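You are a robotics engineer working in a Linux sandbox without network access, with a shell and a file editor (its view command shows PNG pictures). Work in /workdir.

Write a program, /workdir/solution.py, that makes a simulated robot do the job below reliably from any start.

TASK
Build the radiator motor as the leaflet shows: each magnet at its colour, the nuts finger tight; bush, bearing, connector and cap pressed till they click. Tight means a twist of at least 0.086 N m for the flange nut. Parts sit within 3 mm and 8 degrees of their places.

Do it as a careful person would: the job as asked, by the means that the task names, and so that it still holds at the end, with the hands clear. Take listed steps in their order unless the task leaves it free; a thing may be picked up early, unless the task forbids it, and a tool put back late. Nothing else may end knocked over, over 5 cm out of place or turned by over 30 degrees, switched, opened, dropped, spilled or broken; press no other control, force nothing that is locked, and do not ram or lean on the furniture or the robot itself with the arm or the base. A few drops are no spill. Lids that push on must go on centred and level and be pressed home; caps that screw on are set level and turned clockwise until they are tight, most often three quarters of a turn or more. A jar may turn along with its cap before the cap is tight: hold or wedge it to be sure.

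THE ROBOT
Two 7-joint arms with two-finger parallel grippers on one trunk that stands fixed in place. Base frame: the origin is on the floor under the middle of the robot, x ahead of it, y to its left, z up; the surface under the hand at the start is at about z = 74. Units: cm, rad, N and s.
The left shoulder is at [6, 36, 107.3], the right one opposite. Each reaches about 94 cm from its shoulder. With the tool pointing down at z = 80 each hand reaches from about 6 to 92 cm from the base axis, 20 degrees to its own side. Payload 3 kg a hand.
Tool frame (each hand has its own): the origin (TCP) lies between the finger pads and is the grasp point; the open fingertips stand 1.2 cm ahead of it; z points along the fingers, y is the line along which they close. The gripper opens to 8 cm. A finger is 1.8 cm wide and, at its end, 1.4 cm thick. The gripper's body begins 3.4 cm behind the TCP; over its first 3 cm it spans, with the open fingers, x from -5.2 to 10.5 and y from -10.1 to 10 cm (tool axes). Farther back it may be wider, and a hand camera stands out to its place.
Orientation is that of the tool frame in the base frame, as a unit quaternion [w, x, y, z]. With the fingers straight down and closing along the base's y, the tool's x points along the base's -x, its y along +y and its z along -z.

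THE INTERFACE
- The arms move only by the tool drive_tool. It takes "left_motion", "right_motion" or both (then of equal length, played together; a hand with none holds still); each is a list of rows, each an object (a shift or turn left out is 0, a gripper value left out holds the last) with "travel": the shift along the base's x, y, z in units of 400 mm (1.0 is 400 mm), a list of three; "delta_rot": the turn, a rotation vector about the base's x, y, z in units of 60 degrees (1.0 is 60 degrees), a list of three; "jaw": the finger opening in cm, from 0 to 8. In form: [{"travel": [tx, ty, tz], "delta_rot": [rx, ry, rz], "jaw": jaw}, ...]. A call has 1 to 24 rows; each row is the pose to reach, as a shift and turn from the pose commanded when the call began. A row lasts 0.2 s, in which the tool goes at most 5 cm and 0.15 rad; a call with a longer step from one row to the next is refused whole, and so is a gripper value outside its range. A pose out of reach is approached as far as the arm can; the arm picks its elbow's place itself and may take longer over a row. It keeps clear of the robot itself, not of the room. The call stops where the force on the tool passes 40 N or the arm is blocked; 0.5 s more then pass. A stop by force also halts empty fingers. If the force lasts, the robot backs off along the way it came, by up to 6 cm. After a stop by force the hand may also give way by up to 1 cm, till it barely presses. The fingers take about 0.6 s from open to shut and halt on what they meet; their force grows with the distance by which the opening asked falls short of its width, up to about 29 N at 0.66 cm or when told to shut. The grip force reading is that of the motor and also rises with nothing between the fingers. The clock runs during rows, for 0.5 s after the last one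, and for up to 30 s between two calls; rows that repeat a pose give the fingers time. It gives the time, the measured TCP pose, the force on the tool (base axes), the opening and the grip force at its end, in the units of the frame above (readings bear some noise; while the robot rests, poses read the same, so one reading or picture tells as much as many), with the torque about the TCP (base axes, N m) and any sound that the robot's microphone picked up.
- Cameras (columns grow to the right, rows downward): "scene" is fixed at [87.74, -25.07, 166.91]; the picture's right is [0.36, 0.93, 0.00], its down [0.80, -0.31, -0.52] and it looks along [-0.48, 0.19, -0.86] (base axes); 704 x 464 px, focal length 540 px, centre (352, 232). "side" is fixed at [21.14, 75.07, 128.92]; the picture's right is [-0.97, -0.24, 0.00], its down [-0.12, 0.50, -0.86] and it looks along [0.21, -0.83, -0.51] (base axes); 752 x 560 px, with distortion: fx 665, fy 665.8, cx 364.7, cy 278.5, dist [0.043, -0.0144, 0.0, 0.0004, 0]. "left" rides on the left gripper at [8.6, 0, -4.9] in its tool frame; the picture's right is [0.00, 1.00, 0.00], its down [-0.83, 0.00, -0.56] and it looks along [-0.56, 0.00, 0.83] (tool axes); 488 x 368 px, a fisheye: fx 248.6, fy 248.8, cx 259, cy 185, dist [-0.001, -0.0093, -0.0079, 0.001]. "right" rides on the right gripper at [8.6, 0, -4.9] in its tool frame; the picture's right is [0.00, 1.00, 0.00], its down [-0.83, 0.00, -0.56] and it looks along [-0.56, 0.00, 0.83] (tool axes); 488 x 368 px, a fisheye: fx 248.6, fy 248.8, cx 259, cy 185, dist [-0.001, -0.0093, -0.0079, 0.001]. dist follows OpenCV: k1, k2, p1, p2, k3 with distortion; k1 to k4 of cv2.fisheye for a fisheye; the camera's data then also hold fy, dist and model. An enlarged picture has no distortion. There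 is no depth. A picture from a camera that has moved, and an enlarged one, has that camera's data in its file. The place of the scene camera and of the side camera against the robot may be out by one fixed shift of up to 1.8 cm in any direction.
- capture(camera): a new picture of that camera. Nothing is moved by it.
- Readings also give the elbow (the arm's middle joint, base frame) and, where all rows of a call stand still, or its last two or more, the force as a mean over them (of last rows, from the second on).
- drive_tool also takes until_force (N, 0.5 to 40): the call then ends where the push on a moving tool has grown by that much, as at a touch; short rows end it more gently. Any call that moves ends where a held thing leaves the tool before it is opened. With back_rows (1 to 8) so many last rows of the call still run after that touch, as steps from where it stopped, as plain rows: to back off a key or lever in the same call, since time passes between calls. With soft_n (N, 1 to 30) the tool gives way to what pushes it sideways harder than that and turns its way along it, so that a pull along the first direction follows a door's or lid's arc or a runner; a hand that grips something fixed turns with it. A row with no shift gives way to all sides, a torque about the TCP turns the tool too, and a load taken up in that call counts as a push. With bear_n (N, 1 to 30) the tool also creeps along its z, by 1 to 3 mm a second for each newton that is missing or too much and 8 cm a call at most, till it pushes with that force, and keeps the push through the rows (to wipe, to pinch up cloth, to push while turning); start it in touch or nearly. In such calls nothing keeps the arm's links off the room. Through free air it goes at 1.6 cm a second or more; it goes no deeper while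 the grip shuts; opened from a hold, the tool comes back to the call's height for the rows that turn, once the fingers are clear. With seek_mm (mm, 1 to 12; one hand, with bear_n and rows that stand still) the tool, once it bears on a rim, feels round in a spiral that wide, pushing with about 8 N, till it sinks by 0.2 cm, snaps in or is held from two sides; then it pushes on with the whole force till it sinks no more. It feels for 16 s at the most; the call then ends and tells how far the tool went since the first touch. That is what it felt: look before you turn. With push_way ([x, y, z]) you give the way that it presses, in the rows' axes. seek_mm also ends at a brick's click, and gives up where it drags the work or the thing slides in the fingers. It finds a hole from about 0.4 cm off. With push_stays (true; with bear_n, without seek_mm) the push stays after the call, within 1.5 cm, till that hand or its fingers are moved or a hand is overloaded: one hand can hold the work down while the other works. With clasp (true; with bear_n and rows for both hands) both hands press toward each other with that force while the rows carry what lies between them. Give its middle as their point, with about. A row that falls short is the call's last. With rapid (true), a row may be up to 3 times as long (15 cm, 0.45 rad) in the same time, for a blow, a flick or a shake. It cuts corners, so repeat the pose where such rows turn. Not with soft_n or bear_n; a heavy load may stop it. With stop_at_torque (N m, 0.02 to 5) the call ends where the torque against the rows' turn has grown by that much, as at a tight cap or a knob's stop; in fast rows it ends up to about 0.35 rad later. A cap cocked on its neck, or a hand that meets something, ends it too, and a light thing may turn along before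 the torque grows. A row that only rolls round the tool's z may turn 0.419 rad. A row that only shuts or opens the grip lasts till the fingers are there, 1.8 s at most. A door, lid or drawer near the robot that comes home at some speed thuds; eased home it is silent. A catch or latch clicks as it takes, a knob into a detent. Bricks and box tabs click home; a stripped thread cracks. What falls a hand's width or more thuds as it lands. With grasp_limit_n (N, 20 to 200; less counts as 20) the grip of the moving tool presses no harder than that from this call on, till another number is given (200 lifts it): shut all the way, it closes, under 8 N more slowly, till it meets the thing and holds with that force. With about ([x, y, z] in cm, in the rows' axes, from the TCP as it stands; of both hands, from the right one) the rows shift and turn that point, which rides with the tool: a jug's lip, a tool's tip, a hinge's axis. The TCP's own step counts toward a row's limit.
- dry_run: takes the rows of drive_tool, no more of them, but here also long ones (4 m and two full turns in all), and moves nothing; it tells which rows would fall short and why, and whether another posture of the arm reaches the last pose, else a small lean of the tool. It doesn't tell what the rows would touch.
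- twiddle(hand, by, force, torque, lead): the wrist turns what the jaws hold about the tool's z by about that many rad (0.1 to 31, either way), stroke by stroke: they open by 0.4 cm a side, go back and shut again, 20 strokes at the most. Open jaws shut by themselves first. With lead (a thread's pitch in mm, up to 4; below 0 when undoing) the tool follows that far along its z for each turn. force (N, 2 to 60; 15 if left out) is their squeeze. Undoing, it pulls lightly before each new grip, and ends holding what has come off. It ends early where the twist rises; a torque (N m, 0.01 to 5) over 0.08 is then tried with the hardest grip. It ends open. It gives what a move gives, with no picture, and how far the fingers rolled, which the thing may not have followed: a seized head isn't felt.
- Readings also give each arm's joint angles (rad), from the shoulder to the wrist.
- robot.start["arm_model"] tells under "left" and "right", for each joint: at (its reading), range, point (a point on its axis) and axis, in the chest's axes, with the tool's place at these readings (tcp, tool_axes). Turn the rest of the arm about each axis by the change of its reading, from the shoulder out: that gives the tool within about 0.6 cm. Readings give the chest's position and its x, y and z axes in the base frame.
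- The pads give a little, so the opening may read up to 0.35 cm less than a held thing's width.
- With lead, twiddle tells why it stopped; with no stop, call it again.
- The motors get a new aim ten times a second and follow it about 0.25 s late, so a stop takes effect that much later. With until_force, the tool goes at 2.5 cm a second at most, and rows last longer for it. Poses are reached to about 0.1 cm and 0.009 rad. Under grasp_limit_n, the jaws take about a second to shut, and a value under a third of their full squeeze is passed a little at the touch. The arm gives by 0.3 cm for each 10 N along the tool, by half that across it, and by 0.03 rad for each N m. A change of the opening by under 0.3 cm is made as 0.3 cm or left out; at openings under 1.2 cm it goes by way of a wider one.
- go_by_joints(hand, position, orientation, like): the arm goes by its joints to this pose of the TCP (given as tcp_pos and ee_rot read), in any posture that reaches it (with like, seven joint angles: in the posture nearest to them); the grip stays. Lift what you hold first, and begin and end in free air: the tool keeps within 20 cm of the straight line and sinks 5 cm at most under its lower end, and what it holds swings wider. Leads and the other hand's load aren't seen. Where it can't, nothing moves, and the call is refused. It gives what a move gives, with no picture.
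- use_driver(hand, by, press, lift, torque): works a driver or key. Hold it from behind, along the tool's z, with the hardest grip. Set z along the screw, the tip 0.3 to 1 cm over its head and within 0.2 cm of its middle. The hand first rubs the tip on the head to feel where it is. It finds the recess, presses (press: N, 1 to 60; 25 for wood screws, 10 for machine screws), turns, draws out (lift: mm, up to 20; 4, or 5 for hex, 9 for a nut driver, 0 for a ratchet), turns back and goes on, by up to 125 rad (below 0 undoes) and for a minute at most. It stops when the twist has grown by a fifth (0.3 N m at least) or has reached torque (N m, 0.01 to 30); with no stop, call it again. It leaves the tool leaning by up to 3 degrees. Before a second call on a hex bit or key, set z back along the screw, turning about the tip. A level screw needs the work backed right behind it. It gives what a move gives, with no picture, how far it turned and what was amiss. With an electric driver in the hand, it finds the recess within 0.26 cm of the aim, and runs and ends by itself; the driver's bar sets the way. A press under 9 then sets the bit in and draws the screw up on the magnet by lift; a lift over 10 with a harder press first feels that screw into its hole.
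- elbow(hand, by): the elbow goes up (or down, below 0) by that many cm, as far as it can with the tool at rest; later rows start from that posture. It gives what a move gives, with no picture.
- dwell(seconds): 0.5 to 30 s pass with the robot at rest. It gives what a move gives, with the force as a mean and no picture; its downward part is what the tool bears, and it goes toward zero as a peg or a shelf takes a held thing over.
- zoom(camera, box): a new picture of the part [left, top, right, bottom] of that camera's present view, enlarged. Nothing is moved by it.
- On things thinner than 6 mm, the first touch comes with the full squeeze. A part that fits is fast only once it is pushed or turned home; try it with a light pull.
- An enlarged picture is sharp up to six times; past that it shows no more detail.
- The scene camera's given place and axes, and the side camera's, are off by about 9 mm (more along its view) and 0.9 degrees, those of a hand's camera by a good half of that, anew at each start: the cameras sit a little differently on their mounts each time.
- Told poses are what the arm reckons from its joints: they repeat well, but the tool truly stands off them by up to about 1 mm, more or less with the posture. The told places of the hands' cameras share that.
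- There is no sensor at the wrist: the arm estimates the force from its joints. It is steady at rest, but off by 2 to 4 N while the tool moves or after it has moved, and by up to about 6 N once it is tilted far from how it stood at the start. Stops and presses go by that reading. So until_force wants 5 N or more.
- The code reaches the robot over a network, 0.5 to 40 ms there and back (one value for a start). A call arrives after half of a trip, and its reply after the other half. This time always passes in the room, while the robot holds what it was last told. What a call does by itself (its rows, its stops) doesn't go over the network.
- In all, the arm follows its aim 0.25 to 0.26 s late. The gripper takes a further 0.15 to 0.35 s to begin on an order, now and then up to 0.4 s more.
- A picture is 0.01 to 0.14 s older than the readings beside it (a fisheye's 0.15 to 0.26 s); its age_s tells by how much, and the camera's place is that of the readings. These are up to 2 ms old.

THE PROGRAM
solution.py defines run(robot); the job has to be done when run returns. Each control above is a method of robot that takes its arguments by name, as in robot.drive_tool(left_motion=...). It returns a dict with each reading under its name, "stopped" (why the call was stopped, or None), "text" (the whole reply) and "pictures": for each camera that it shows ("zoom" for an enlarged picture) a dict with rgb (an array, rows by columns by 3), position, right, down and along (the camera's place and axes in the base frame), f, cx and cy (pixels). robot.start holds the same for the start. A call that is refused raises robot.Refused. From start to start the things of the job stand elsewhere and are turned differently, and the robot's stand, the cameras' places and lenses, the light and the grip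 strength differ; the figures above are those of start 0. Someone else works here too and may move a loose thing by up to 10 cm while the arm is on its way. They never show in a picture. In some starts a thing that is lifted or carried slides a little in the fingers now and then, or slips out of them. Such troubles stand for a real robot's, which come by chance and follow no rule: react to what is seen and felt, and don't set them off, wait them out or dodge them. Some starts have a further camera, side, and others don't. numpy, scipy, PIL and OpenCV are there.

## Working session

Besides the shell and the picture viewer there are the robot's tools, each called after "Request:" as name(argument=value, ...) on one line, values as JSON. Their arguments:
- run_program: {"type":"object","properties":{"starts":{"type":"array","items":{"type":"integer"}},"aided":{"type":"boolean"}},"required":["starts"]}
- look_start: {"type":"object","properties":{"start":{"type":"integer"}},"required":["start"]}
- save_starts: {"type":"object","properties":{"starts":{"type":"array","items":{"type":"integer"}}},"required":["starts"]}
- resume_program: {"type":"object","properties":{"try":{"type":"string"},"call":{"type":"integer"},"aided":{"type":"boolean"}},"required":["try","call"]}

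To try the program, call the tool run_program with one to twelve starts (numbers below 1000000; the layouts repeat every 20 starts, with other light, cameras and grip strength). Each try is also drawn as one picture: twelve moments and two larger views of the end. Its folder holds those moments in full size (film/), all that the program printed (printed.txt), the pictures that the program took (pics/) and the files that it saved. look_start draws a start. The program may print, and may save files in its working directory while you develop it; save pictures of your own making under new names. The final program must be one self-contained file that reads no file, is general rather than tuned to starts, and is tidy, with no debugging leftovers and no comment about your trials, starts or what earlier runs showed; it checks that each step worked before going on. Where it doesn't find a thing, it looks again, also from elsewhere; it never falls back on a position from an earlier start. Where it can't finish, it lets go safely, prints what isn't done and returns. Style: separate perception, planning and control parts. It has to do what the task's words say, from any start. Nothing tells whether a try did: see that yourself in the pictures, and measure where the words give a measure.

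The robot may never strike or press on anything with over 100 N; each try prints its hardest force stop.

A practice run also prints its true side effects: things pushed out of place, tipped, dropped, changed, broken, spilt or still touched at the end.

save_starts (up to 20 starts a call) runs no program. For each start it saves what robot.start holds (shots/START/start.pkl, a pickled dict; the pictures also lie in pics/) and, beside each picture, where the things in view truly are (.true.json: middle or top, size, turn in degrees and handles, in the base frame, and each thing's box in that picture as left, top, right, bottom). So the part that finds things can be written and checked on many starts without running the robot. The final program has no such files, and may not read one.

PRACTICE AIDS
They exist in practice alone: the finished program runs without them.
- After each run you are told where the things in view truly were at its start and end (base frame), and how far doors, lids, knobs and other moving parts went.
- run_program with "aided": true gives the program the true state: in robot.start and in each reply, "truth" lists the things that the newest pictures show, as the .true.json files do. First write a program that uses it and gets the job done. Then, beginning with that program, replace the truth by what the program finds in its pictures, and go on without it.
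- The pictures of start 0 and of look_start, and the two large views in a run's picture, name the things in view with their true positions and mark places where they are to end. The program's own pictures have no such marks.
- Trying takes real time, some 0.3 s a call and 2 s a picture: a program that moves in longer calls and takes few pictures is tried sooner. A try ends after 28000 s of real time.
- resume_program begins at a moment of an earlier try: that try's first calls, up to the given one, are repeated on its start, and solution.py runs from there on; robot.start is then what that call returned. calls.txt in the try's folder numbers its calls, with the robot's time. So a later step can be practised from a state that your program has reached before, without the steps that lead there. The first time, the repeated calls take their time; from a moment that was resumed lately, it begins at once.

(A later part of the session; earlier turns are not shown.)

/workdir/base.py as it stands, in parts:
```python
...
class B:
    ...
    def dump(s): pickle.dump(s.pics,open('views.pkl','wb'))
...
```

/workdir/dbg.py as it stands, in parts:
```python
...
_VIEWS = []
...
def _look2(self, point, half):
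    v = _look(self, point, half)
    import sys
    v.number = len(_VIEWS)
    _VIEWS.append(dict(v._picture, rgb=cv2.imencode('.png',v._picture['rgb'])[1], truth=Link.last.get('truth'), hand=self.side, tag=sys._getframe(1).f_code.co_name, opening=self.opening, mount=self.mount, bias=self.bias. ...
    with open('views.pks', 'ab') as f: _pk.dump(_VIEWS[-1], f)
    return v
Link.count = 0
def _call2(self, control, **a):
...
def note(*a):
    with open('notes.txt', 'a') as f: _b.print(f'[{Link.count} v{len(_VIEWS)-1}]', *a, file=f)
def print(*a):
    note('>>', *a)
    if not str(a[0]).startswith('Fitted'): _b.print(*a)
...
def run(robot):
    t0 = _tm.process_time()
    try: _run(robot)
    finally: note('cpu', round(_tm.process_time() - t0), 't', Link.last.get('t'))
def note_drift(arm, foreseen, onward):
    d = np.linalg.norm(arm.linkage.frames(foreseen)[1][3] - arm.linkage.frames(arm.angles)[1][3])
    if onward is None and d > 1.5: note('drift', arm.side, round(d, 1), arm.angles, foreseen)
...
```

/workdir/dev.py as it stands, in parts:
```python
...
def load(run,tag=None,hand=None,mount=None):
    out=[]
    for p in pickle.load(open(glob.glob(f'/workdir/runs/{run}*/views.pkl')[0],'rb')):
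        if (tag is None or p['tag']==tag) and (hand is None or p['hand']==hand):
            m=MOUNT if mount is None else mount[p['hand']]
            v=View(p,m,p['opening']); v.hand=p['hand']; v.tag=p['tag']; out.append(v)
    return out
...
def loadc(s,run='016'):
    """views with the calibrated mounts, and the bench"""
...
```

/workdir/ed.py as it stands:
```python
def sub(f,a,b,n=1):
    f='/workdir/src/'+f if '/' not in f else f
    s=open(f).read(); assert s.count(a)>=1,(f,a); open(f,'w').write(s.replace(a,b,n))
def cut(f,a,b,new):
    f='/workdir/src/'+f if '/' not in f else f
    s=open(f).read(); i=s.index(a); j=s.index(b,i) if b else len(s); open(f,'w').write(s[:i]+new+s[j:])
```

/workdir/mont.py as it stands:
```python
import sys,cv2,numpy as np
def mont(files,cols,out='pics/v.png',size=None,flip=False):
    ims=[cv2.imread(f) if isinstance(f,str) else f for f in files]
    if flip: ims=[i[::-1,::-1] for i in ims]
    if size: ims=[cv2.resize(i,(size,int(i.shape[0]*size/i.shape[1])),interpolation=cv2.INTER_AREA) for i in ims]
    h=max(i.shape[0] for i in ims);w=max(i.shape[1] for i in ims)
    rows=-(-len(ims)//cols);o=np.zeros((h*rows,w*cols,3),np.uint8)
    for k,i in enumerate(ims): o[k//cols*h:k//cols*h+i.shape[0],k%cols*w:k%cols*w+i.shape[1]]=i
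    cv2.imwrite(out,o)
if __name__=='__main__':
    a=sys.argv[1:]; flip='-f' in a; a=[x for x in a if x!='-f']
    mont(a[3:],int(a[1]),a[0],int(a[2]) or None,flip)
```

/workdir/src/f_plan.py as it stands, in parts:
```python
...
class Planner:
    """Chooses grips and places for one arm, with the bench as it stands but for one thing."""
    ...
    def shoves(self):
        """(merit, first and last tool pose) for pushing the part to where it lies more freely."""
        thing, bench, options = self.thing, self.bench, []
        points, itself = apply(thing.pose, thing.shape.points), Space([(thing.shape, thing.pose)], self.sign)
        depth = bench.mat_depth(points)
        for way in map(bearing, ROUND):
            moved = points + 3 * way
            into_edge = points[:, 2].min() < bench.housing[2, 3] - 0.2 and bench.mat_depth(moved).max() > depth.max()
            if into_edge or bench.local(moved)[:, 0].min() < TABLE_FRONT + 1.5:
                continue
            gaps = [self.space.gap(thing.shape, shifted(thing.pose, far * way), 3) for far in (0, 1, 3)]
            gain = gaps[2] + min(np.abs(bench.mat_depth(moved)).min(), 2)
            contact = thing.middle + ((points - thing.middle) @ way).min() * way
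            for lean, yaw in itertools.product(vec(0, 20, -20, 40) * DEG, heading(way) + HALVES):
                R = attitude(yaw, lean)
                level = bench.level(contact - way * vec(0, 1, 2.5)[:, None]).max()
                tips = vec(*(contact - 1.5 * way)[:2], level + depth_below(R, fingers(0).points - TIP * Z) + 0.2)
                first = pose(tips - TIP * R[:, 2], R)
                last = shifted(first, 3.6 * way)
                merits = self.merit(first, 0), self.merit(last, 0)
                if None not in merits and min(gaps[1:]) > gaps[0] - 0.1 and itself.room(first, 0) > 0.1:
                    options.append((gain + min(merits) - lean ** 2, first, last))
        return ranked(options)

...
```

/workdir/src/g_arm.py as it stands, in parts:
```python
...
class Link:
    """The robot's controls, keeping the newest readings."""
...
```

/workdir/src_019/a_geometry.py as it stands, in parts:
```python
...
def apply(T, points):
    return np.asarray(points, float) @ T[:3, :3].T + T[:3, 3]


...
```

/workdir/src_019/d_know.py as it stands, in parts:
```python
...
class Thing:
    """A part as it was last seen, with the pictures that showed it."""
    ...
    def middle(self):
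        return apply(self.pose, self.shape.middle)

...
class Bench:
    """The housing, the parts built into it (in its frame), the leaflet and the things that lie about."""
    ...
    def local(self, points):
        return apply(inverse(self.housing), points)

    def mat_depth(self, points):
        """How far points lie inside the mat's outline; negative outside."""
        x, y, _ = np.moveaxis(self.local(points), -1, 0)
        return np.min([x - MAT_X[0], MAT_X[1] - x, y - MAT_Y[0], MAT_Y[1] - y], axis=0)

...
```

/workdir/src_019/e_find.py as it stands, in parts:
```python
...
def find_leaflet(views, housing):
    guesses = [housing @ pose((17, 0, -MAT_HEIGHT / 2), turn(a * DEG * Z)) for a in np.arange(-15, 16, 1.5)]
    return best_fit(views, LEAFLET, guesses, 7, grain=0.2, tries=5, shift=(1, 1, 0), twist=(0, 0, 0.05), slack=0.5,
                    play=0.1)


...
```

```bash
cd /workdir && cat > t14.py <<'E'
from dev import *
s=24
V,H=loadc(s); b=Bench(H,find_leaflet([V[0],V[5]],H).pose); f=f'cache/loose{s}.pkl'
b.loose=[Thing(*a) for a in pickle.load(open(f,'rb'))]
t=[t for t in b.loose if t.name=='blue magnet' and t.tilt>1][0]
pts=apply(t.pose,t.shape.points)
print(b.local(pts).min(0),b.local(pts).max(0),b.mat_depth(pts).min(),b.mat_depth(pts).max())
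for s in range(20,30):
    V,H=loadc(s); b=Bench(H,find_leaflet([V[0],V[5]],H).pose); f=f'cache/loose{s}.pkl'
    b.loose=[Thing(*a) for a in pickle.load(open(f,'rb'))]
    print(s,[(t.kind[:4],len(Planner(b,t,1 if t.middle[1]>0 else -1).shoves())) for t in b.loose])
E
time python3 t14.py
```

```text
[-21.42   19.719  -0.769] [-15.563  25.209   1.64 ] -4.4198166948089295 1.4370372838548136
20 [('magn', 57), ('magn', 23), ('shie', 53), ('plat', 12), ('arma', 0), ('magn', 0), ('magn', 0), ('conn', 0), ('stan', 33), ('cap', 51), ('nut', 16), ('bush', 8), ('brus', 118), ('nut', 3), ('spac', 1), ('bear', 30), ('brus', 39), ('nut', 0), ('nut', 67), ('brus', 0)]
21 [('magn', 41), ('magn', 21), ('shie', 29), ('plat', 9), ('magn', 0), ('magn', 28), ('stan', 45), ('conn', 0), ('arma', 2), ('cap', 48), ('brus', 56), ('bush', 18), ('nut', 67), ('nut', 15), ('brus', 3), ('brus', 58), ('bear', 0), ('brus', 51)]
22 [('magn', 76), ('magn', 65), ('shie', 45), ('plat', 6), ('arma', 0), ('magn', 0), ('magn', 12), ('conn', 51), ('cap', 37), ('stan', 29), ('spac', 9), ('bear', 68), ('brus', 70), ('nut', 1), ('brus', 105), ('nut', 45), ('brus', 43), ('brus', 37), ('bush', 74), ('nut', 8)]
23 [('magn', 51), ('magn', 0), ('magn', 24), ('shie', 58), ('plat', 0), ('conn', 6), ('magn', 22), ('arma', 17), ('cap', 0), ('brus', 13), ('spac', 68), ('nut', 50), ('nut', 57), ('brus', 17), ('bush', 11), ('bear', 126), ('brus', 0), ('nut', 49), ('nut', 106), ('brus', 2)]
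24 [('shie', 65), ('magn', 14), ('magn', 16), ('magn', 0), ('plat', 4), ('magn', 30), ('stan', 25), ('conn', 29), ('cap', 48), ('arma', 38), ('nut', 76), ('brus', 4)]
25 [('shie', 14), ('magn', 20), ('magn', 42), ('plat', 15), ('arma', 0), ('magn', 40), ('magn', 0), ('cap', 0), ('conn', 49), ('stan', 82), ('bear', 17), ('bush', 43), ('nut', 16), ('nut', 30), ('brus', 3), ('spac', 23), ('brus', 36), ('nut', 8), ('brus', 0), ('nut', 124)]
26 [('magn', 22), ('shie', 67), ('plat', 2), ('magn', 0), ('magn', 8), ('magn', 75), ('arma', 5), ('stan', 33), ('conn', 57), ('cap', 58), ('spac', 8), ('bush', 48), ('brus', 21), ('bear', 2), ('brus', 33), ('brus', 16), ('nut', 79), ('nut', 103)]
27 [('plat', 11), ('magn', 11), ('magn', 12), ('magn', 30), ('magn', 0), ('shie', 60), ('conn', 0), ('arma', 36), ('cap', 126)]
28 [('shie', 34), ('magn', 1), ('magn', 15), ('magn', 28), ('plat', 26), ('magn', 33), ('cap', 64), ('conn', 0), ('conn', 0), ('arma', 53), ('stan', 7), ('brus', 65), ('nut', 39), ('nut', 0), ('brus', 1), ('brus', 27), ('nut', 81)]
29 [('magn', 45), ('magn', 48), ('shie', 79), ('plat', 9), ('magn', 29), ('magn', 45), ('conn', 44), ('stan', 30), ('arma', 29), ('cap', 30), ('brus', 42), ('nut', 86), ('nut', 68), ('brus', 75), ('bush', 2), ('nut', 105), ('nut', 104), ('brus', 47), ('bear', 0)]
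real	1m35.135s
user	1m34.749s
sys	0m0.275s
```

```bash
cd /workdir && python3 - <<'E'
from ed import *
sub('f_plan.py',"bench.mat_depth(moved).max() > depth.max()","bench.mat_depth(moved).max() > depth.max() + 0.2")
sub('/workdir/dbg.py',"finally: note('cpu', round(_tm.process_time() - t0), 't', Link.last.get('t'))","finally:\n        import resource\n        note('cpu', round(_tm.process_time() - t0), 't', Link.last.get('t'), 'MB', resource.getrusage(resource.RUSAGE_SELF).ru_maxrss // 1024)")
sub('/workdir/dbg.py',"_pk.dump(_VIEWS[-1], f)\n","_pk.dump(_VIEWS[-1], f)\n    _VIEWS[-1] = None\n")
E
sh mk.sh && cp -r src src_020
```

```text
(no output)
```

Request:
run_program(starts=[71,73,74,76,77,78])

```text
start 71: the program ran to its end; ended at 2038 s after 1011 calls; force stops 1, the hardest at 49 N; side effects: none; picture: runs/020_start71/film.png
truly, at the start (base frame, cm): red field magnet middle [26.9, 31.4, 75.4], turned 104.0 degrees; blue field magnet middle [35.6, 27.5, 76.3], turned -90.0 degrees; red field magnet middle [28.5, 9.8, 76.0], turned 83.0 degrees; blue field magnet middle [28.3, 19.6, 75.1], turned 134.0 degrees; rewound armature middle [54.6, -20.3, 78.4], turned -107.0 degrees; brush plate middle [49.5, 18.5, 75.7], turned -90.0 degrees; carbon brush middle [26.1, 3.6, 74.5], turned 33.0 degrees; carbon brush middle [26.6, -21.7, 74.5], turned 19.0 degrees; carbon brush middle [26.5, -10.6, 74.5], turned 122.0 degrees; carbon brush middle [74.5, -24.4, 74.5], turned -83.0 degrees; nylon spacer middle [32.1, -26.6, 75.2], turned 21.0 degrees; motor end shield middle [50.4, 32.3, 75.7], turned -90.0 degrees; bronze bush middle [31.8, -33.1, 75.0], turned -92.0 degrees; shaft bearing middle [32.6, -17.8, 75.3], turned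 117.0 degrees; flange nut middle [34.1, -13.0, 75.3], turned -90.0 degrees; flange nut middle [39.0, -18.1, 75.3], turned -126.0 degrees
truly, at the end (base frame, cm): red field magnet middle [47.1, -1.0, 77.5], turned -90.0 degrees; blue field magnet middle [43.1, 3.0, 77.5], turned -180.0 degrees; red field magnet middle [47.1, 7.1, 77.5], turned 90.0 degrees; blue field magnet middle [51.2, 3.0, 77.5], turned 0.0 degrees; rewound armature middle [47.1, 3.0, 78.8], turned -76.0 degrees; brush plate middle [46.0, 3.0, 80.1], turned -90.0 degrees; carbon brush middle [49.6, 3.0, 80.1], turned -180.0 degrees; carbon brush middle [44.6, 3.0, 80.1], turned 0.0 degrees; carbon brush middle [47.1, 5.5, 80.1], turned 90.0 degrees; carbon brush middle [47.1, 0.4, 80.1], turned -90.0 degrees; nylon spacer middle [47.1, 3.0, 81.0], turned 80.0 degrees; motor end shield middle [46.9, 3.0, 81.7], turned -90.0 degrees; bronze bush middle [47.1, 3.0, 75.8], turned 14.0 degrees; shaft bearing middle [47.1, 3.0, 81.8], turned 133.0 degrees; flange nut middle [51.0, 7.6, 81.6], turned -73.0 degrees; flange nut middle [42.5, -0.8, 81.6], turned -125.0 degrees
The red magnet did not go in: it stays on the edge of its seat.
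The blue magnet has to be taken again: the left arm was stopped: stopped in row 6 (left hand): the held thing left the tool; the commanded pose is now the measured one.

start 73: the program ran to its end; ended at 1838 s after 892 calls; force stops 0; side effects: none; picture: runs/020_start73/film.png
truly, at the start (base frame, cm): red field magnet middle [45.4, 31.6, 76.3], turned 115.0 degrees; blue field magnet middle [40.6, 22.5, 76.3], turned -90.0 degrees; red field magnet middle [38.1, 3.8, 76.3], turned 78.0 degrees; blue field magnet middle [32.5, 21.2, 75.4], turned 158.0 degrees; rewound armature middle [60.9, -14.8, 78.3], turned -27.0 degrees; brush plate middle [56.4, 12.1, 75.7], turned 93.0 degrees; carbon brush middle [31.6, 0.3, 74.5], turned -147.0 degrees; carbon brush middle [38.7, -28.2, 75.4], turned 123.0 degrees; carbon brush middle [31.8, -15.6, 74.5], turned 71.0 degrees; carbon brush middle [64.9, -39.1, 74.5], turned 17.0 degrees; nylon spacer middle [31.6, -22.3, 74.3], turned -92.0 degrees; motor end shield middle [62.7, 28.2, 75.7], turned 160.0 degrees; bronze bush middle [42.6, -26.9, 75.4], turned -85.0 degrees; shaft bearing middle [58.3, -44.6, 74.4], turned 60.0 degrees; flange nut middle [39.1, -18.0, 75.3], turned -90.0 degrees; flange nut middle [42.4, -22.3, 75.3], turned -114.0 degrees
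truly, at the end (base frame, cm): red field magnet middle [52.1, -6.0, 77.5], turned -89.0 degrees; blue field magnet middle [48.1, -2.0, 77.5], turned 180.0 degrees; red field magnet middle [52.1, 2.1, 77.5], turned 90.0 degrees; blue field magnet middle [56.1, -2.0, 77.5], turned 0.0 degrees; rewound armature middle [52.1, -2.0, 78.8], turned 9.0 degrees; brush plate middle [51.0, -2.0, 80.1], turned -90.0 degrees; carbon brush middle [52.1, -4.5, 80.1], turned -90.0 degrees; carbon brush middle [54.6, -2.0, 80.1], turned 0.0 degrees; carbon brush middle [52.1, 0.6, 80.1], turned 90.0 degrees; carbon brush middle [49.6, -1.9, 80.1], turned 0.0 degrees; nylon spacer middle [52.1, -2.0, 81.0], turned -62.0 degrees; motor end shield middle [51.9, -2.0, 81.7], turned -90.0 degrees; bronze bush middle [52.1, -2.0, 75.8], turned -55.0 degrees; shaft bearing middle [52.1, -2.0, 81.8], turned 105.0 degrees; flange nut middle [55.9, 2.6, 81.6], turned -85.0 degrees; flange nut middle [56.0, -6.6, 81.6], turned -86.0 degrees
The plate has to be taken again: the plate is not where it was.
The brush has to be taken again: the right arm was stopped: stopped in row 6 (right hand): the held thing left the tool; the commanded pose is now the measured one.
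The nut did not go in: the right arm was stopped: stopped in row 5 (right hand): the held thing left the tool; the commanded pose is now the measured one.
The nut has to be taken again: the fingers did not close on it as planned.
The nut has to be taken again: the fingers met something on their way down.
The nut has to be taken again: the right arm was stopped: stopped in row 12 (right hand): the arm was blocked (forearm on something outside); the commanded pose is now the measured one.

start 74: the program ran to its end; ended at 1695 s after 777 calls; force stops 0; side effects: none; picture: runs/020_start74/film.png
truly, at the start (base frame, cm): red field magnet middle [47.0, 34.6, 76.3], turned -96.0 degrees; blue field magnet middle [40.6, 27.5, 76.3], turned -90.0 degrees; red field magnet middle [40.0, 17.4, 76.3], turned -116.0 degrees; blue field magnet middle [31.7, 15.8, 75.4], turned 157.0 degrees; rewound armature middle [48.9, -12.4, 78.4], turned 68.0 degrees; brush plate middle [54.5, 18.5, 75.7], turned -90.0 degrees; carbon brush middle [31.0, 1.4, 74.5], turned -178.0 degrees; carbon brush middle [44.8, -41.6, 74.5], turned -7.0 degrees; carbon brush middle [67.5, -25.0, 74.5], turned -137.0 degrees; carbon brush middle [46.6, -23.7, 75.4], turned -86.0 degrees; nylon spacer middle [43.3, -22.6, 75.2], turned -110.0 degrees; motor end shield middle [60.9, 33.5, 75.7], turned -63.0 degrees; bronze bush middle [48.2, -37.1, 74.5], turned 63.0 degrees; shaft bearing middle [62.4, -19.9, 75.3], turned 173.0 degrees; flange nut middle [39.1, -13.0, 75.3], turned -90.0 degrees; flange nut middle [41.5, -18.8, 75.3], turned 100.0 degrees
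truly, at the end (base frame, cm): red field magnet middle [52.1, 7.1, 77.5], turned 89.0 degrees; blue field magnet middle [56.1, 3.0, 77.5], turned 0.0 degrees; red field magnet middle [52.1, -1.1, 77.5], turned -90.0 degrees; blue field magnet middle [48.0, 3.0, 77.5], turned -179.0 degrees; rewound armature middle [52.1, 3.0, 78.8], turned 82.0 degrees; brush plate middle [51.0, 2.9, 80.1], turned -90.0 degrees; carbon brush middle [52.1, 0.4, 80.1], turned -91.0 degrees; carbon brush middle [49.6, 3.0, 80.1], turned -1.0 degrees; carbon brush middle [54.6, 3.0, 80.1], turned 180.0 degrees; carbon brush middle [52.1, 5.5, 80.1], turned -89.0 degrees; nylon spacer middle [52.1, 3.0, 81.0], turned -80.0 degrees; motor end shield middle [51.9, 3.0, 81.7], turned -90.0 degrees; bronze bush middle [52.1, 3.0, 75.8], turned 107.0 degrees; shaft bearing middle [52.1, 3.0, 81.8], turned -158.0 degrees; flange nut middle [47.5, 6.8, 81.6], turned -73.0 degrees; flange nut middle [56.0, 7.6, 81.6], turned 111.0 degrees

start 76: the program crashed; ended at 0 s after 0 calls; force stops 0; side effects: none; picture: runs/020_start76/film.png
truly, at the start (base frame, cm): red field magnet middle [34.4, 33.7, 75.4], turned 113.0 degrees; blue field magnet middle [35.6, 17.5, 76.3], turned -90.0 degrees; red field magnet middle [30.7, 5.3, 75.1], turned 169.0 degrees; blue field magnet middle [27.7, 10.0, 75.4], turned 41.0 degrees; rewound armature middle [56.1, -25.5, 78.3], turned 14.0 degrees; brush plate middle [49.5, 8.5, 75.7], turned -90.0 degrees; carbon brush middle [31.5, -44.9, 74.5], turned -123.0 degrees; carbon brush middle [53.7, -40.4, 75.4], turned 72.0 degrees; carbon brush middle [43.3, -25.4, 75.4], turned -178.0 degrees; carbon brush middle [46.6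, -31.3, 75.4], turned 78.0 degrees; nylon spacer middle [27.9, -28.4, 74.3], turned -129.0 degrees; motor end shield middle [55.0, 26.5, 75.7], turned 92.0 degrees; bronze bush middle [35.5, -38.8, 75.4], turned 180.0 degrees; shaft bearing middle [27.7, -22.9, 74.4], turned 101.0 degrees; flange nut middle [34.1, -23.0, 75.3], turned -90.0 degrees; flange nut middle [40.6, -29.0, 75.3], turned -138.0 degrees
truly, at the end (base frame, cm): red field magnet middle [34.4, 33.7, 75.4], turned 113.0 degrees; blue field magnet middle [35.6, 17.5, 76.3], turned -90.0 degrees; red field magnet middle [30.7, 5.3, 75.1], turned 169.0 degrees; blue field magnet middle [27.7, 10.0, 75.4], turned 41.0 degrees; rewound armature middle [56.1, -25.5, 78.3], turned 14.0 degrees; brush plate middle [49.5, 8.5, 75.7], turned -90.0 degrees; carbon brush middle [31.5, -44.9, 74.5], turned -123.0 degrees; carbon brush middle [53.7, -40.4, 75.4], turned 72.0 degrees; carbon brush middle [43.3, -25.4, 75.4], turned -178.0 degrees; carbon brush middle [46.6, -31.3, 75.4], turned 78.0 degrees; nylon spacer middle [27.9, -28.4, 74.3], turned -129.0 degrees; motor end shield middle [55.0, 26.5, 75.7], turned 92.0 degrees; bronze bush middle [35.5, -38.8, 75.4], turned 180.0 degrees; shaft bearing middle [27.7, -22.9, 74.4], turned 101.0 degrees; flange nut middle [34.1, -23.0, 75.3], turned -90.0 degrees; flange nut middle [40.6, -29.0, 75.3], turned -138.0 degrees
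Stopped, as there is no free way for the right hand. Not fitted: 1 x bush, 2 x red magnet, 2 x blue magnet, 1 x armature, 1 x plate, 4 x brush, 1 x spacer, 1 x bearing, 1 x shield, 4 x nut, 1 x cap, 1 x connector.
Traceback (most recent call last):
  File "solution.py", line 2500, in run
    note('cpu', round(_tm.process_time() - t0), 't', Link.last.get('t'), 'MB', resource.getrusage(resource.RUSAGE_SELF).ru_maxrss // 1024)
                                                     ^^^^^^^^^
AttributeError: type object 'Link' has no attribute 'last'

start 77: the program ran to its end; ended at 2180 s after 1162 calls; force stops 1, the hardest at 40 N; side effects: pressed on shopfront with the arm or base; picture: runs/020_start77/film.png
truly, at the start (base frame, cm): red field magnet middle [40.8, 32.3, 75.6], turned 108.0 degrees; blue field magnet middle [40.6, 22.5, 76.3], turned -90.0 degrees; red field magnet middle [40.6, 10.5, 76.3], turned -90.0 degrees; blue field magnet middle [37.2, 15.8, 76.3], turned 46.0 degrees; rewound armature middle [60.0, -24.2, 78.4], turned 27.0 degrees; brush plate middle [54.5, 13.5, 75.7], turned -90.0 degrees; carbon brush middle [72.0, -33.5, 74.5], turned 51.0 degrees; carbon brush middle [32.7, -14.0, 74.5], turned -133.0 degrees; carbon brush middle [46.0, -26.7, 75.4], turned -103.0 degrees; carbon brush middle [42.2, -23.4, 75.4], turned 54.0 degrees; nylon spacer middle [38.6, -45.1, 74.3], turned 145.0 degrees; motor end shield middle [57.2, 33.2, 75.7], turned -143.0 degrees; bronze bush middle [44.8, -43.5, 74.5], turned -107.0 degrees; shaft bearing middle [39.9, -29.4, 75.3], turned 52.0 degrees; flange nut middle [39.1, -18.0, 75.3], turned -90.0 degrees; flange nut middle [32.2, -17.8, 74.4], turned 124.0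 degrees
truly, at the end (base frame, cm): red field magnet middle [52.1, 2.1, 77.5], turned 90.0 degrees; blue field magnet middle [48.0, -2.0, 77.5], turned 180.0 degrees; red field magnet middle [52.1, -6.0, 77.5], turned -90.0 degrees; blue field magnet middle [56.1, -2.0, 77.5], turned 0.0 degrees; rewound armature middle [52.1, -2.0, 78.8], turned 36.0 degrees; brush plate middle [51.0, -2.0, 80.1], turned -90.0 degrees; carbon brush middle [54.6, -2.0, 80.1], turned 0.0 degrees; carbon brush middle [49.6, -2.0, 80.1], turned 0.0 degrees; carbon brush middle [52.1, -4.5, 80.1], turned -90.0 degrees; carbon brush middle [52.1, 0.5, 80.1], turned 90.0 degrees; nylon spacer middle [52.1, -2.0, 81.0], turned -170.0 degrees; motor end shield middle [51.9, -2.0, 81.7], turned -90.0 degrees; bronze bush middle [52.1, -2.0, 75.8], turned -47.0 degrees; shaft bearing middle [52.1, -2.0, 81.8], turned 65.0 degrees; flange nut middle [55.9, -6.6, 81.6], turned -90.0 degrees; flange nut middle [47.5, 1.9, 81.6], turned 120.0 degrees
The red magnet has to be taken again: the left arm was stopped: stopped in row 6 (left hand): the held thing left the tool; the commanded pose is now the measured one.
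The brush has to be taken again: the fingers met something on their way down.
The hand could not be taken all the way back: the right arm was stopped: stopped in row 11 (right hand): the arm was blocked (forearm on something outside); the commanded pose is now the measured one.

start 78: the program ran to its end; ended at 1182 s after 626 calls; force stops 0; side effects: none; picture: runs/020_start78/film.png
truly, at the start (base frame, cm): red field magnet middle [36.7, 33.0, 76.3], turned -141.0 degrees; blue field magnet middle [35.6, 22.5, 76.3], turned -90.0 degrees; red field magnet middle [26.6, 11.2, 75.4], turned 164.0 degrees; blue field magnet middle [33.9, 17.1, 76.3], turned -30.0 degrees; rewound armature middle [62.7, -31.5, 77.5], turned -4.0 degrees; brush plate middle [49.5, 13.5, 75.7], turned -90.0 degrees; carbon brush middle [26.0, -4.5, 74.5], turned -157.0 degrees; carbon brush middle [33.4, -2.5, 75.4], turned -110.0 degrees; carbon brush middle [34.3, -41.7, 74.5], turned 143.0 degrees; carbon brush middle [45.2, -20.1, 75.4], turned 54.0 degrees; nylon spacer middle [48.7, -46.1, 74.3], turned -58.0 degrees; motor end shield middle [55.4, 27.8, 75.7], turned -69.0 degrees; bronze bush middle [30.6, -7.7, 75.4], turned 14.0 degrees; shaft bearing middle [53.2, -38.2, 74.9], turned 168.0 degrees; flange nut middle [34.1, -18.0, 75.3], turned -90.0 degrees; flange nut middle [34.1, -23.0, 75.3], turned -90.0 degrees
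truly, at the end (base frame, cm): red field magnet middle [47.1, 2.1, 77.5], turned 91.0 degrees; blue field magnet middle [43.1, -2.0, 77.5], turned -180.0 degrees; red field magnet middle [47.1, -6.0, 77.5], turned -91.0 degrees; blue field magnet middle [51.1, -2.0, 77.5], turned -1.0 degrees; rewound armature middle [47.1, -2.0, 78.8], turned 41.0 degrees; brush plate middle [46.0, -2.0, 80.1], turned -90.0 degrees; carbon brush middle [49.7, -2.1, 80.1], turned 179.0 degrees; carbon brush middle [47.1, -4.6, 80.1], turned -90.0 degrees; carbon brush middle [44.6, -2.0, 80.1], turned 180.0 degrees; carbon brush middle [47.2, 0.5, 80.1], turned 90.0 degrees; nylon spacer middle [47.1, -2.0, 81.0], turned 2.0 degrees; motor end shield middle [46.9, -2.0, 81.7], turned -91.0 degrees; bronze bush middle [47.1, -2.0, 75.8], turned 29.0 degrees; shaft bearing middle [47.1, -2.0, 81.8], turned 166.0 degrees; flange nut middle [42.5, 1.9, 81.6], turned -73.0 degrees; flange nut middle [50.9, -6.6, 81.6], turned -79.0 degrees
s to be taken again: the right camera cannot get a view.
A patch of the bench was left out: there is no free way for the right hand.
A patch of the bench was left out: there is no free way for the right hand.
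A patch of the bench was left out: there is no free way for the right hand.
A patch of the bench was left out: there is no free way for the right hand.
A patch of the bench was left out: there is no free way for the right hand.
A patch of the bench was left out: there is no free way for the right hand.
A patch of the bench was left out: the right camera cannot get a view.
A patch of the bench was left out: the right camera cannot get a view.
A patch of the bench was left out: the right camera cannot get a view.
A patch of the bench was left out: the right camera cannot get a view.
A patch of the bench was left out: there is no free way for the right hand.
A patch of the bench was left out: there is no free way for the right hand.
A patch of the bench was left out: the right camera cannot get a view.
A patch of the bench was left out: the right camera cannot get a view.
A patch of the bench was left out: the right camera cannot get a view.
A patch of the bench was left out: the right camera cannot get a view.
A patch of the bench was left out: the right camera cannot get a view.
A patch of the bench was left out: the right camera cannot get a view.
A patch of the bench was left out: the right camera cannot get a view.
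A patch of the bench was left out: the right camera cannot get a view.
A patch of the bench was left out: the right camera cannot get a view.
A patch of the bench was left out: the right camera cannot get a view.
A patch of the bench was left out: the right camera cannot get a view.
A patch of the bench was left out: there is no free way for the right hand.
A patch of the bench was left out: there is no free way for the right hand.
A patch of the bench was left out: there is no free way for the right hand.
A patch of the bench was left out: there is no free way for the right hand.
A patch of the bench was left out: there is no free way for the right hand.
A patch of the bench was left out: there is no free way for the right hand.
A patch of the bench was left out: there is no free way for the right hand.
A patch of the bench was left out: there is no free way for the right hand.
Stopped, as no nut was found. Not fitted: 2 x nut, 1 x cap, 1 x connector.
The hand could not be taken all the way back: there is no free way for the right hand.
```

```bash
cd /workdir && for s in 71 73 74 76 77 78; do echo "== $s"; grep -E ">>|cpu" runs/020_start$s/notes.txt | grep -v Fitted | cut -c1-170 | awk '{k=$0; sub(/^\[[^]]*\]/,"",k); if(k!=p) print; p=k}' | head -14; grep -c Fitted runs/020_start$s/notes.txt; done; cat runs/020_start76/notes.txt
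```

```text
== 71
[277 v68] >> The red magnet did not go in: it stays on the edge of its seat.
[373 v86] >> The blue magnet has to be taken again: the left arm was stopped: stopped in row 6 (left hand): the held thing left the tool; the commanded pose is now the me
[1011 v205] cpu 172 t 2037.8 MB 492
20
== 73
[282 v79] >> The plate has to be taken again: the plate is not where it was.
[407 v107] >> The brush has to be taken again: the right arm was stopped: stopped in row 6 (right hand): the held thing left the tool; the commanded pose is now the measu
[558 v137] >> The nut did not go in: the right arm was stopped: stopped in row 5 (right hand): the held thing left the tool; the commanded pose is now the measured one.
[650 v152] >> The nut has to be taken again: the fingers did not close on it as planned.
[666 v155] >> The nut has to be taken again: the fingers met something on their way down.
[683 v158] >> The nut has to be taken again: the right arm was stopped: stopped in row 12 (right hand): the arm was blocked (forearm on something outside); the commanded 
[892 v191] cpu 151 t 1838.3 MB 507
20
== 74
[777 v164] cpu 127 t 1695.4 MB 458
20
== 76
[0 v-1] >> Stopped, as there is no free way for the right hand. Not fitted: 1 x bush, 2 x red magnet, 2 x blue magnet, 1 x armature, 1 x plate, 4 x brush, 1 x spacer, 1 x
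0
== 77
[477 v93] >> The red magnet has to be taken again: the left arm was stopped: stopped in row 6 (left hand): the held thing left the tool; the commanded pose is now the mea
[724 v147] >> The brush has to be taken again: the fingers met something on their way down.
[1162 v224] >> The hand could not be taken all the way back: the right arm was stopped: stopped in row 11 (right hand): the arm was blocked (forearm on something outside)
[1162 v224] cpu 198 t 2180.4 MB 483
20
== 78
[198 v58] >> The blue magnet did not go in: go_by_joints was refused: it found no way there; nothing moved.
[310 v79] >> The brush has to be taken again: the left arm was stopped: stopped in row 5 (left hand): the held thing left the tool; the commanded pose is now the measured
[625 v140] >> The nut has to be taken again: the right camera cannot get a view.
[625 v140] >> A patch of the bench was left out: there is no free way for the right hand.
[625 v140] >> A patch of the bench was left out: the right camera cannot get a view.
[625 v140] >> A patch of the bench was left out: there is no free way for the right hand.
[625 v140] >> A patch of the bench was left out: the right camera cannot get a view.
[625 v140] >> A patch of the bench was left out: there is no free way for the right hand.
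[625 v140] >> Stopped, as no nut was found. Not fitted: 2 x nut, 1 x cap, 1 x connector.
[625 v140] >> The hand could not be taken all the way back: there is no free way for the right hand.
[625 v140] cpu 157 t None MB 488
16
[0 v-1] no way right [ 46.02 -47.14 102.3 ] [ 40. -38. 104.] [ 0. -0.  0.] [-0.31 -0.34  0.03  2.57  0.01  0.92 -0.28]
[0 v-1] >> Stopped, as there is no free way for the right hand. Not fitted: 1 x bush, 2 x red magnet, 2 x blue magnet, 1 x armature, 1 x plate, 4 x brush, 1 x spacer, 1 x bearing, 1 x shield, 4 x nut, 1 x cap, 1 x connector.
```

```bash
cd /workdir && ls runs/020_start76 runs/020_start76/pics; cat rp.py; cat vv.py
```

```text
runs/020_start76:
film
film.png
notes.txt
pics
printed.txt
solution.py

runs/020_start76/pics:
000_left.json
000_left.png
000_right.json
000_right.png
000_scene.json
000_scene.png
000_side.json
000_side.png
import sys,re
txt=open(f'/workdir/runs/{sys.argv[1]}/replies.txt').read(); a,b=int(sys.argv[2]),int(sys.argv[3])
for m in re.split(r'\n(?=#\d+ )',txt):
    n=int(m[1:m.index(' ')])
    if a<=n<=b:
        L=m.split('\n'); side='left' if "left" in L[0] else 'right'
        d={l.split(':')[0]:l.split(':',1)[1].strip() for l in L[1:] if ':' in l}
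        if 'zoom' in L[0]: print(L[0][:14]); continue
        print(L[0][:150].replace('drive_tool ','').replace("'",''),*[d.get(f'{side}_{k}','') for k in ('tcp_pos','force','opening','joint angles','elbow')],*[l[:170] for l in L[1:] if l.startswith(('stopped','heard','every','stops')) or 'short' in l])
import sys
from dev import *
run=sys.argv[1]; V=loadv(run); idx=[i for a in sys.argv[4:] for i in (range(int(a.split('-')[0]),int(a.split('-')[1])+1) if '-' in a else [int(a)])] or range(len(V))
ims=[]
for i in idx:
    if i>=len(V): continue
    im=draw(V[i],[]); cv2.putText(im,f'{i} {V[i].tag}',(5,28),0,1,(0,255,255),2); ims.append(im)
mont(ims,int(sys.argv[2]),size=int(sys.argv[3]))
```

```bash
cd /workdir && grep -E "^\[(11[4-6][0-9]) " runs/020_start77/notes.txt | cut -c1-230 | tail -14; python3 rp.py 020_start77 1156 1162; echo; grep -E "^\[(6[6-8][0-9]) " runs/020_start73/notes.txt | cut -c1-230 | tail -14;  python3 rp.py 020_start73 674 690
```

```text
[1141 v221] two connector [ 40.54 -14.51  74.98   0.     0.   120.02] [0.04 0.01 0.   0.   0.   0.06] 0.78
[1145 v221] at grasp [0.01 0.01 0.01] [1.9 0.2 0.6] [120.02  -0.     0.  ]
[1146 v221] shut 1.92 40.3 [2.1 0.1 0.6]
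[1151 v222] held [-0.05 -0.02  0.04] [ 0.67 -0.23  0.7 ] 0.69
[1152 v223] motor [-0.08  0.02  0.03 -0.02  0.25  0.18] 0.49
[1154 v223] down 0 [ 0.06 -0.03  0.39] [2.2 0.2 0.1] 1.92
[1155 v223] press 12 [ 0.07 -0.01  0.29] [ 2.  -1.9 10.6] 0
[1156 v223] press 21 [ 0.07  0.01 -0.09] [-1.5 -2.2 21.8] 1
[1160 v224] motor [-0.06  0.05  0.14  0.08 -0.33  0.13] 0.49
[1160 v224] CHECK connector [-0.02  0.01 -0.1   0.34  1.49  0.79] 0.66
[1160 v224] >> Fitted: connector.
[1161 v224] swung right [11.01, -17.52, 133.79] [ 1.66  0.44 -0.93  2.29  0.59  0.67  0.28] [-0.04 -0.03  0.04  0.01 -0.05 -0.02  0.03] [0.05 0.  ]
[1162 v224] >> The hand could not be taken all the way back: the right arm was stopped: stopped in row 11 (right hand): the arm was blocked (forearm on something outside); the commanded pose is now the measured one.
[1162 v224] cpu 198 t 2180.4 MB 483
#1156 {right_motion: (8, [0.0, 0.0, 0.0], None), bear_n: 21} [45.83, -1.97, 82.37] [-1.5, -2.2, 21.8] 1.92 [1.381, 0.468, -0.625, 2.286, 0.555, 0.531, 0.302] [14.61, -17.08, 132.5] heard: snap stops so far: 1, the hardest at 40 N
#1157 {right_motion: (1, [0.0, 0.0, 0.59], None)} [45.83, -1.97, 82.38] [2.8, 1.6, 6.2] 1.92 [1.379, 0.466, -0.625, 2.286, 0.553, 0.531, 0.304] [14.61, -17.08, 132.5] stops so far: 1, the hardest at 40 N
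#1158 {right_motion: (2, [0.0, 0.0, 0.0], 2.77)} [45.83, -1.98, 82.37] [1.6, 1.3, 0.8] 2.82 [1.381, 0.466, -0.625, 2.286, 0.552, 0.529, 0.305] [14.61, -17.08, 132.5] stops so far: 1, the hardest at 40 N
#1159 {right_motion: (5, [-0.01, -0.03, 4.5], None)} [45.72, -2.01, 86.67] [2.0, 0.9, -0.5] 2.82 [1.445, 0.358, -0.714, 2.304, 0.424, 0.609, 0.393] [13.5, -19.91, 134.72] stops so far: 1, the hardest at 40 N
#1160 zoom {'c
#1161 go_by_joints {hand: right, position: [45.72, -2.01, 86.92533475750291], orientation: [-0.002999884506669697, -0.007999692017785859, 0.99 [45.71, -2.05, 86.96] [1.9, -0.1, -1.3] 2.82 [1.656, 0.44, -0.925, 2.29, 0.595, 0.667, 0.276] [11.01, -17.52, 133.79] stops so far: 1, the hardest at 40 N
#1162 {right_motion: (14, [-5.8, -35.93, 16.99], 8.0)} [41.51, -25.49, 97.86] [1.6, 0.7, -2.0] 8.0 [1.18, -0.634, -0.922, 2.717, -0.635, 0.948, 0.749] [6.5, -52.09, 135.7] stops so far: 2, the hardest at 40 N stopped in row 11 (right hand): the arm was blocked (forearm on something outside); the commanded pose is now the measured one

[662 v155] two nut [  33.46  -29.43   74.93 -174.43  -40.43    0.8 ] [-0.03  0.02  0.    1.53 -2.32  4.03] 0.73
[665 v155] blocked [ 0.    0.03 -0.62] [-1.7 -1.3  4.7]
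[666 v155] >> The nut has to be taken again: the fingers met something on their way down.
[672 v157] found nut [ 33.5 -29.4  74.5] t178 0.79;
[672 v157] top nut [  33.46  -29.4    74.94 -177.98  -23.47   -3.35] 178
[674 v157] stand up -9.7 1.21 [15.17 40.    0.22] [ 40.26 -31.23  76.76] [ 90. -32.   0.]
[677 v158] two nut [  33.47  -29.4    74.85 -178.35  -23.23   -4.29] [ 0.    0.    0.1  -0.44  0.54  0.17] 0.92
[679 v158] at grasp [ 0.02  0.02 -0.01] [-0.7 -1.1  1. ] [14.62 39.46 -0.34]
[680 v158] shut 1.43 39.8 [-0.7 -1.1  0.9]
[682 v158] swung right [13.89, -30.43, 138.52] [ 1.58  0.11 -1.32  2.6   0.09  1.21 -0.09] [-0.1  -0.03  0.1  -0.   -0.02 -0.    0.03] [0.05 0.01]
[683 v158] >> The nut has to be taken again: the right arm was stopped: stopped in row 12 (right hand): the arm was blocked (forearm on something outside); the commanded pose is now the measured one.
[683 v158] no way right [ 42.52 -30.32  87.88] [ 40.24 -31.26  78.26] [ 90. -32.   0.] [ 1.35 -0.51 -1.45  2.81 -0.89  0.52 -0.4 ]
[685 v158] swung right [10.6, -43.31, 138.81] [ 1.11 -0.26 -1.1   2.86 -0.36  0.36 -0.78] [-0.02  0.01  0.02  0.    0.04 -0.01 -0.03] [0.04 0.01]
[687 v158] swung right [9.89, -36.79, 139.71] [ 0.44 -0.14 -0.29  2.87  0.32  0.34 -1.38] [ 0.  0.  0.  0.  0. -0. -0.] [0.05 0.  ]
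#674 dry_run {right_motion: (3, [3.2, -3.86, -9.35], None)}      every row is in reach
#675 {right_motion: (5, [-1.04, -1.35, 0.87], 2.01)} [35.9, -28.57, 86.97] [1.2, -0.7, 1.9] 2.03 [0.651, 0.108, -0.398, 2.531, 0.031, 1.208, -0.044] [16.7, -31.9, 137.9]
#676 {right_motion: (5, [0.06, -0.09, -8.49], None)} [36.02, -28.73, 78.38] [0.0, -0.3, 2.3] 2.03 [0.66, 0.374, -0.382, 2.501, 0.157, 1.002, -0.145] [22.62, -27.0, 133.92]
#677 zoom {'ca
#678 {right_motion: (4, [-1.52, -0.32, -1.77], 2.01)} [34.46, -29.02, 76.63] [-0.7, -0.1, 1.5] 2.03 [0.66, 0.4, -0.367, 2.545, 0.175, 0.929, -0.145] [23.09, -26.4, 133.39]
#679 {right_motion: (3, [-0.69, -0.23, -0.93], None), until_force: 8} [33.76, -29.23, 75.72] [-0.7, -1.1, 1.0] 2.03 [0.654, 0.419, -0.356, 2.559, 0.187, 0.895, -0.154] [23.61, -26.09, 133.01]
#680 {right_motion: (2, [0.0, 0.0, 0.0], 0.010000000000000009)} [33.78, -29.24, 75.71] [-0.7, -1.1, 0.9] 1.43 [0.654, 0.421, -0.356, 2.557, 0.187, 0.895, -0.155] [23.61, -26.09, 133.01]
#681 {right_motion: (6, [0.0, 0.0, 12.05], None)} [33.74, -29.31, 87.77] [-0.7, -1.2, 1.3] 1.43 [0.677, 0.024, -0.429, 2.606, -0.007, 1.206, -0.01] [14.61, -33.49, 138.7]
#682 go_by_joints {hand: right, position: [33.78, -29.24, 87.76067716694033], orientation: [-0.3359605269569876, -0.12098578500534372, 0.93289 [33.78, -29.2, 87.74] [-1.0, -2.4, 2.3] 1.43 [1.58, 0.112, -1.318, 2.602, 0.087, 1.211, -0.093] [13.89, -30.43, 138.52]
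#683 {right_motion: (16, [7.32, -2.15, 0.02], None)} [42.45, -30.27, 87.79] [-0.9, 0.5, 2.1] 1.43 [1.353, -0.513, -1.447, 2.808, -0.894, 0.522, -0.396] [10.81, -52.1, 135.3] stops so far: 1 stopped in row 12 (right hand): the arm was blocked (forearm on something outside); the commanded pose is now the measured one
#684 dry_run {right_motion: (1, [-1.66, -0.78, -11.13], None)}      every row is in reach
#685 go_by_joints {hand: right, position: [42.45, -30.27, 87.79], orientation: [0.05397283151727556, -0.5287338494933106, 0.8465738573172666,  [42.45, -30.31, 87.78] [-0.8, -0.3, 2.6] 1.43 [1.108, -0.26, -1.101, 2.862, -0.356, 0.356, -0.777] [10.6, -43.31, 138.81] stops so far: 1
#686 {right_motion: (3, [-0.03, -0.04, 0.01], None)} [42.45, -30.32, 87.78] [-1.3, -0.8, 2.2] 1.42 [1.154, -0.29, -1.173, 2.869, -0.344, 0.34, -0.908] [10.48, -44.5, 138.49] stops so far: 1
#687 go_by_joints {hand: right, position: [42.41655751353846, -30.34604706324104, 87.78674190743781], orientation: [0.07182779326751584, -0.57 [42.39, -30.32, 87.76] [1.2, -0.4, 2.5] 1.42 [0.436, -0.145, -0.295, 2.871, 0.323, 0.34, -1.384] [9.89, -36.79, 139.71] stops so far: 1
#688 {right_motion: (10, [-1.6, -0.73, 0.0], None)} [40.77, -31.06, 87.81] [-0.1, 1.9, 2.4] 1.42 [0.546, -0.03, -0.586, 2.667, 0.585, 0.908, -2.588] [13.38, -36.79, 139.1] stops so far: 1
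#689 {right_motion: (6, [0.02, 0.01, -9.65], None)} [40.84, -31.06, 78.17] [-0.4, -1.3, 2.8] 1.42 [0.504, 0.33, -0.475, 2.585, 0.937, 0.824, -2.913] [22.91, -31.01, 134.79] stops so far: 1
#690 {right_motion: (7, [-0.05, 0.01, -1.51], None), until_force: 7} [40.81, -31.03, 76.64] [-1.0, -0.1, 1.9] 1.42 [0.487, 0.382, -0.447, 2.566, 0.986, 0.813, -2.957] [24.2, -30.4, 133.89] stops so far: 1
```

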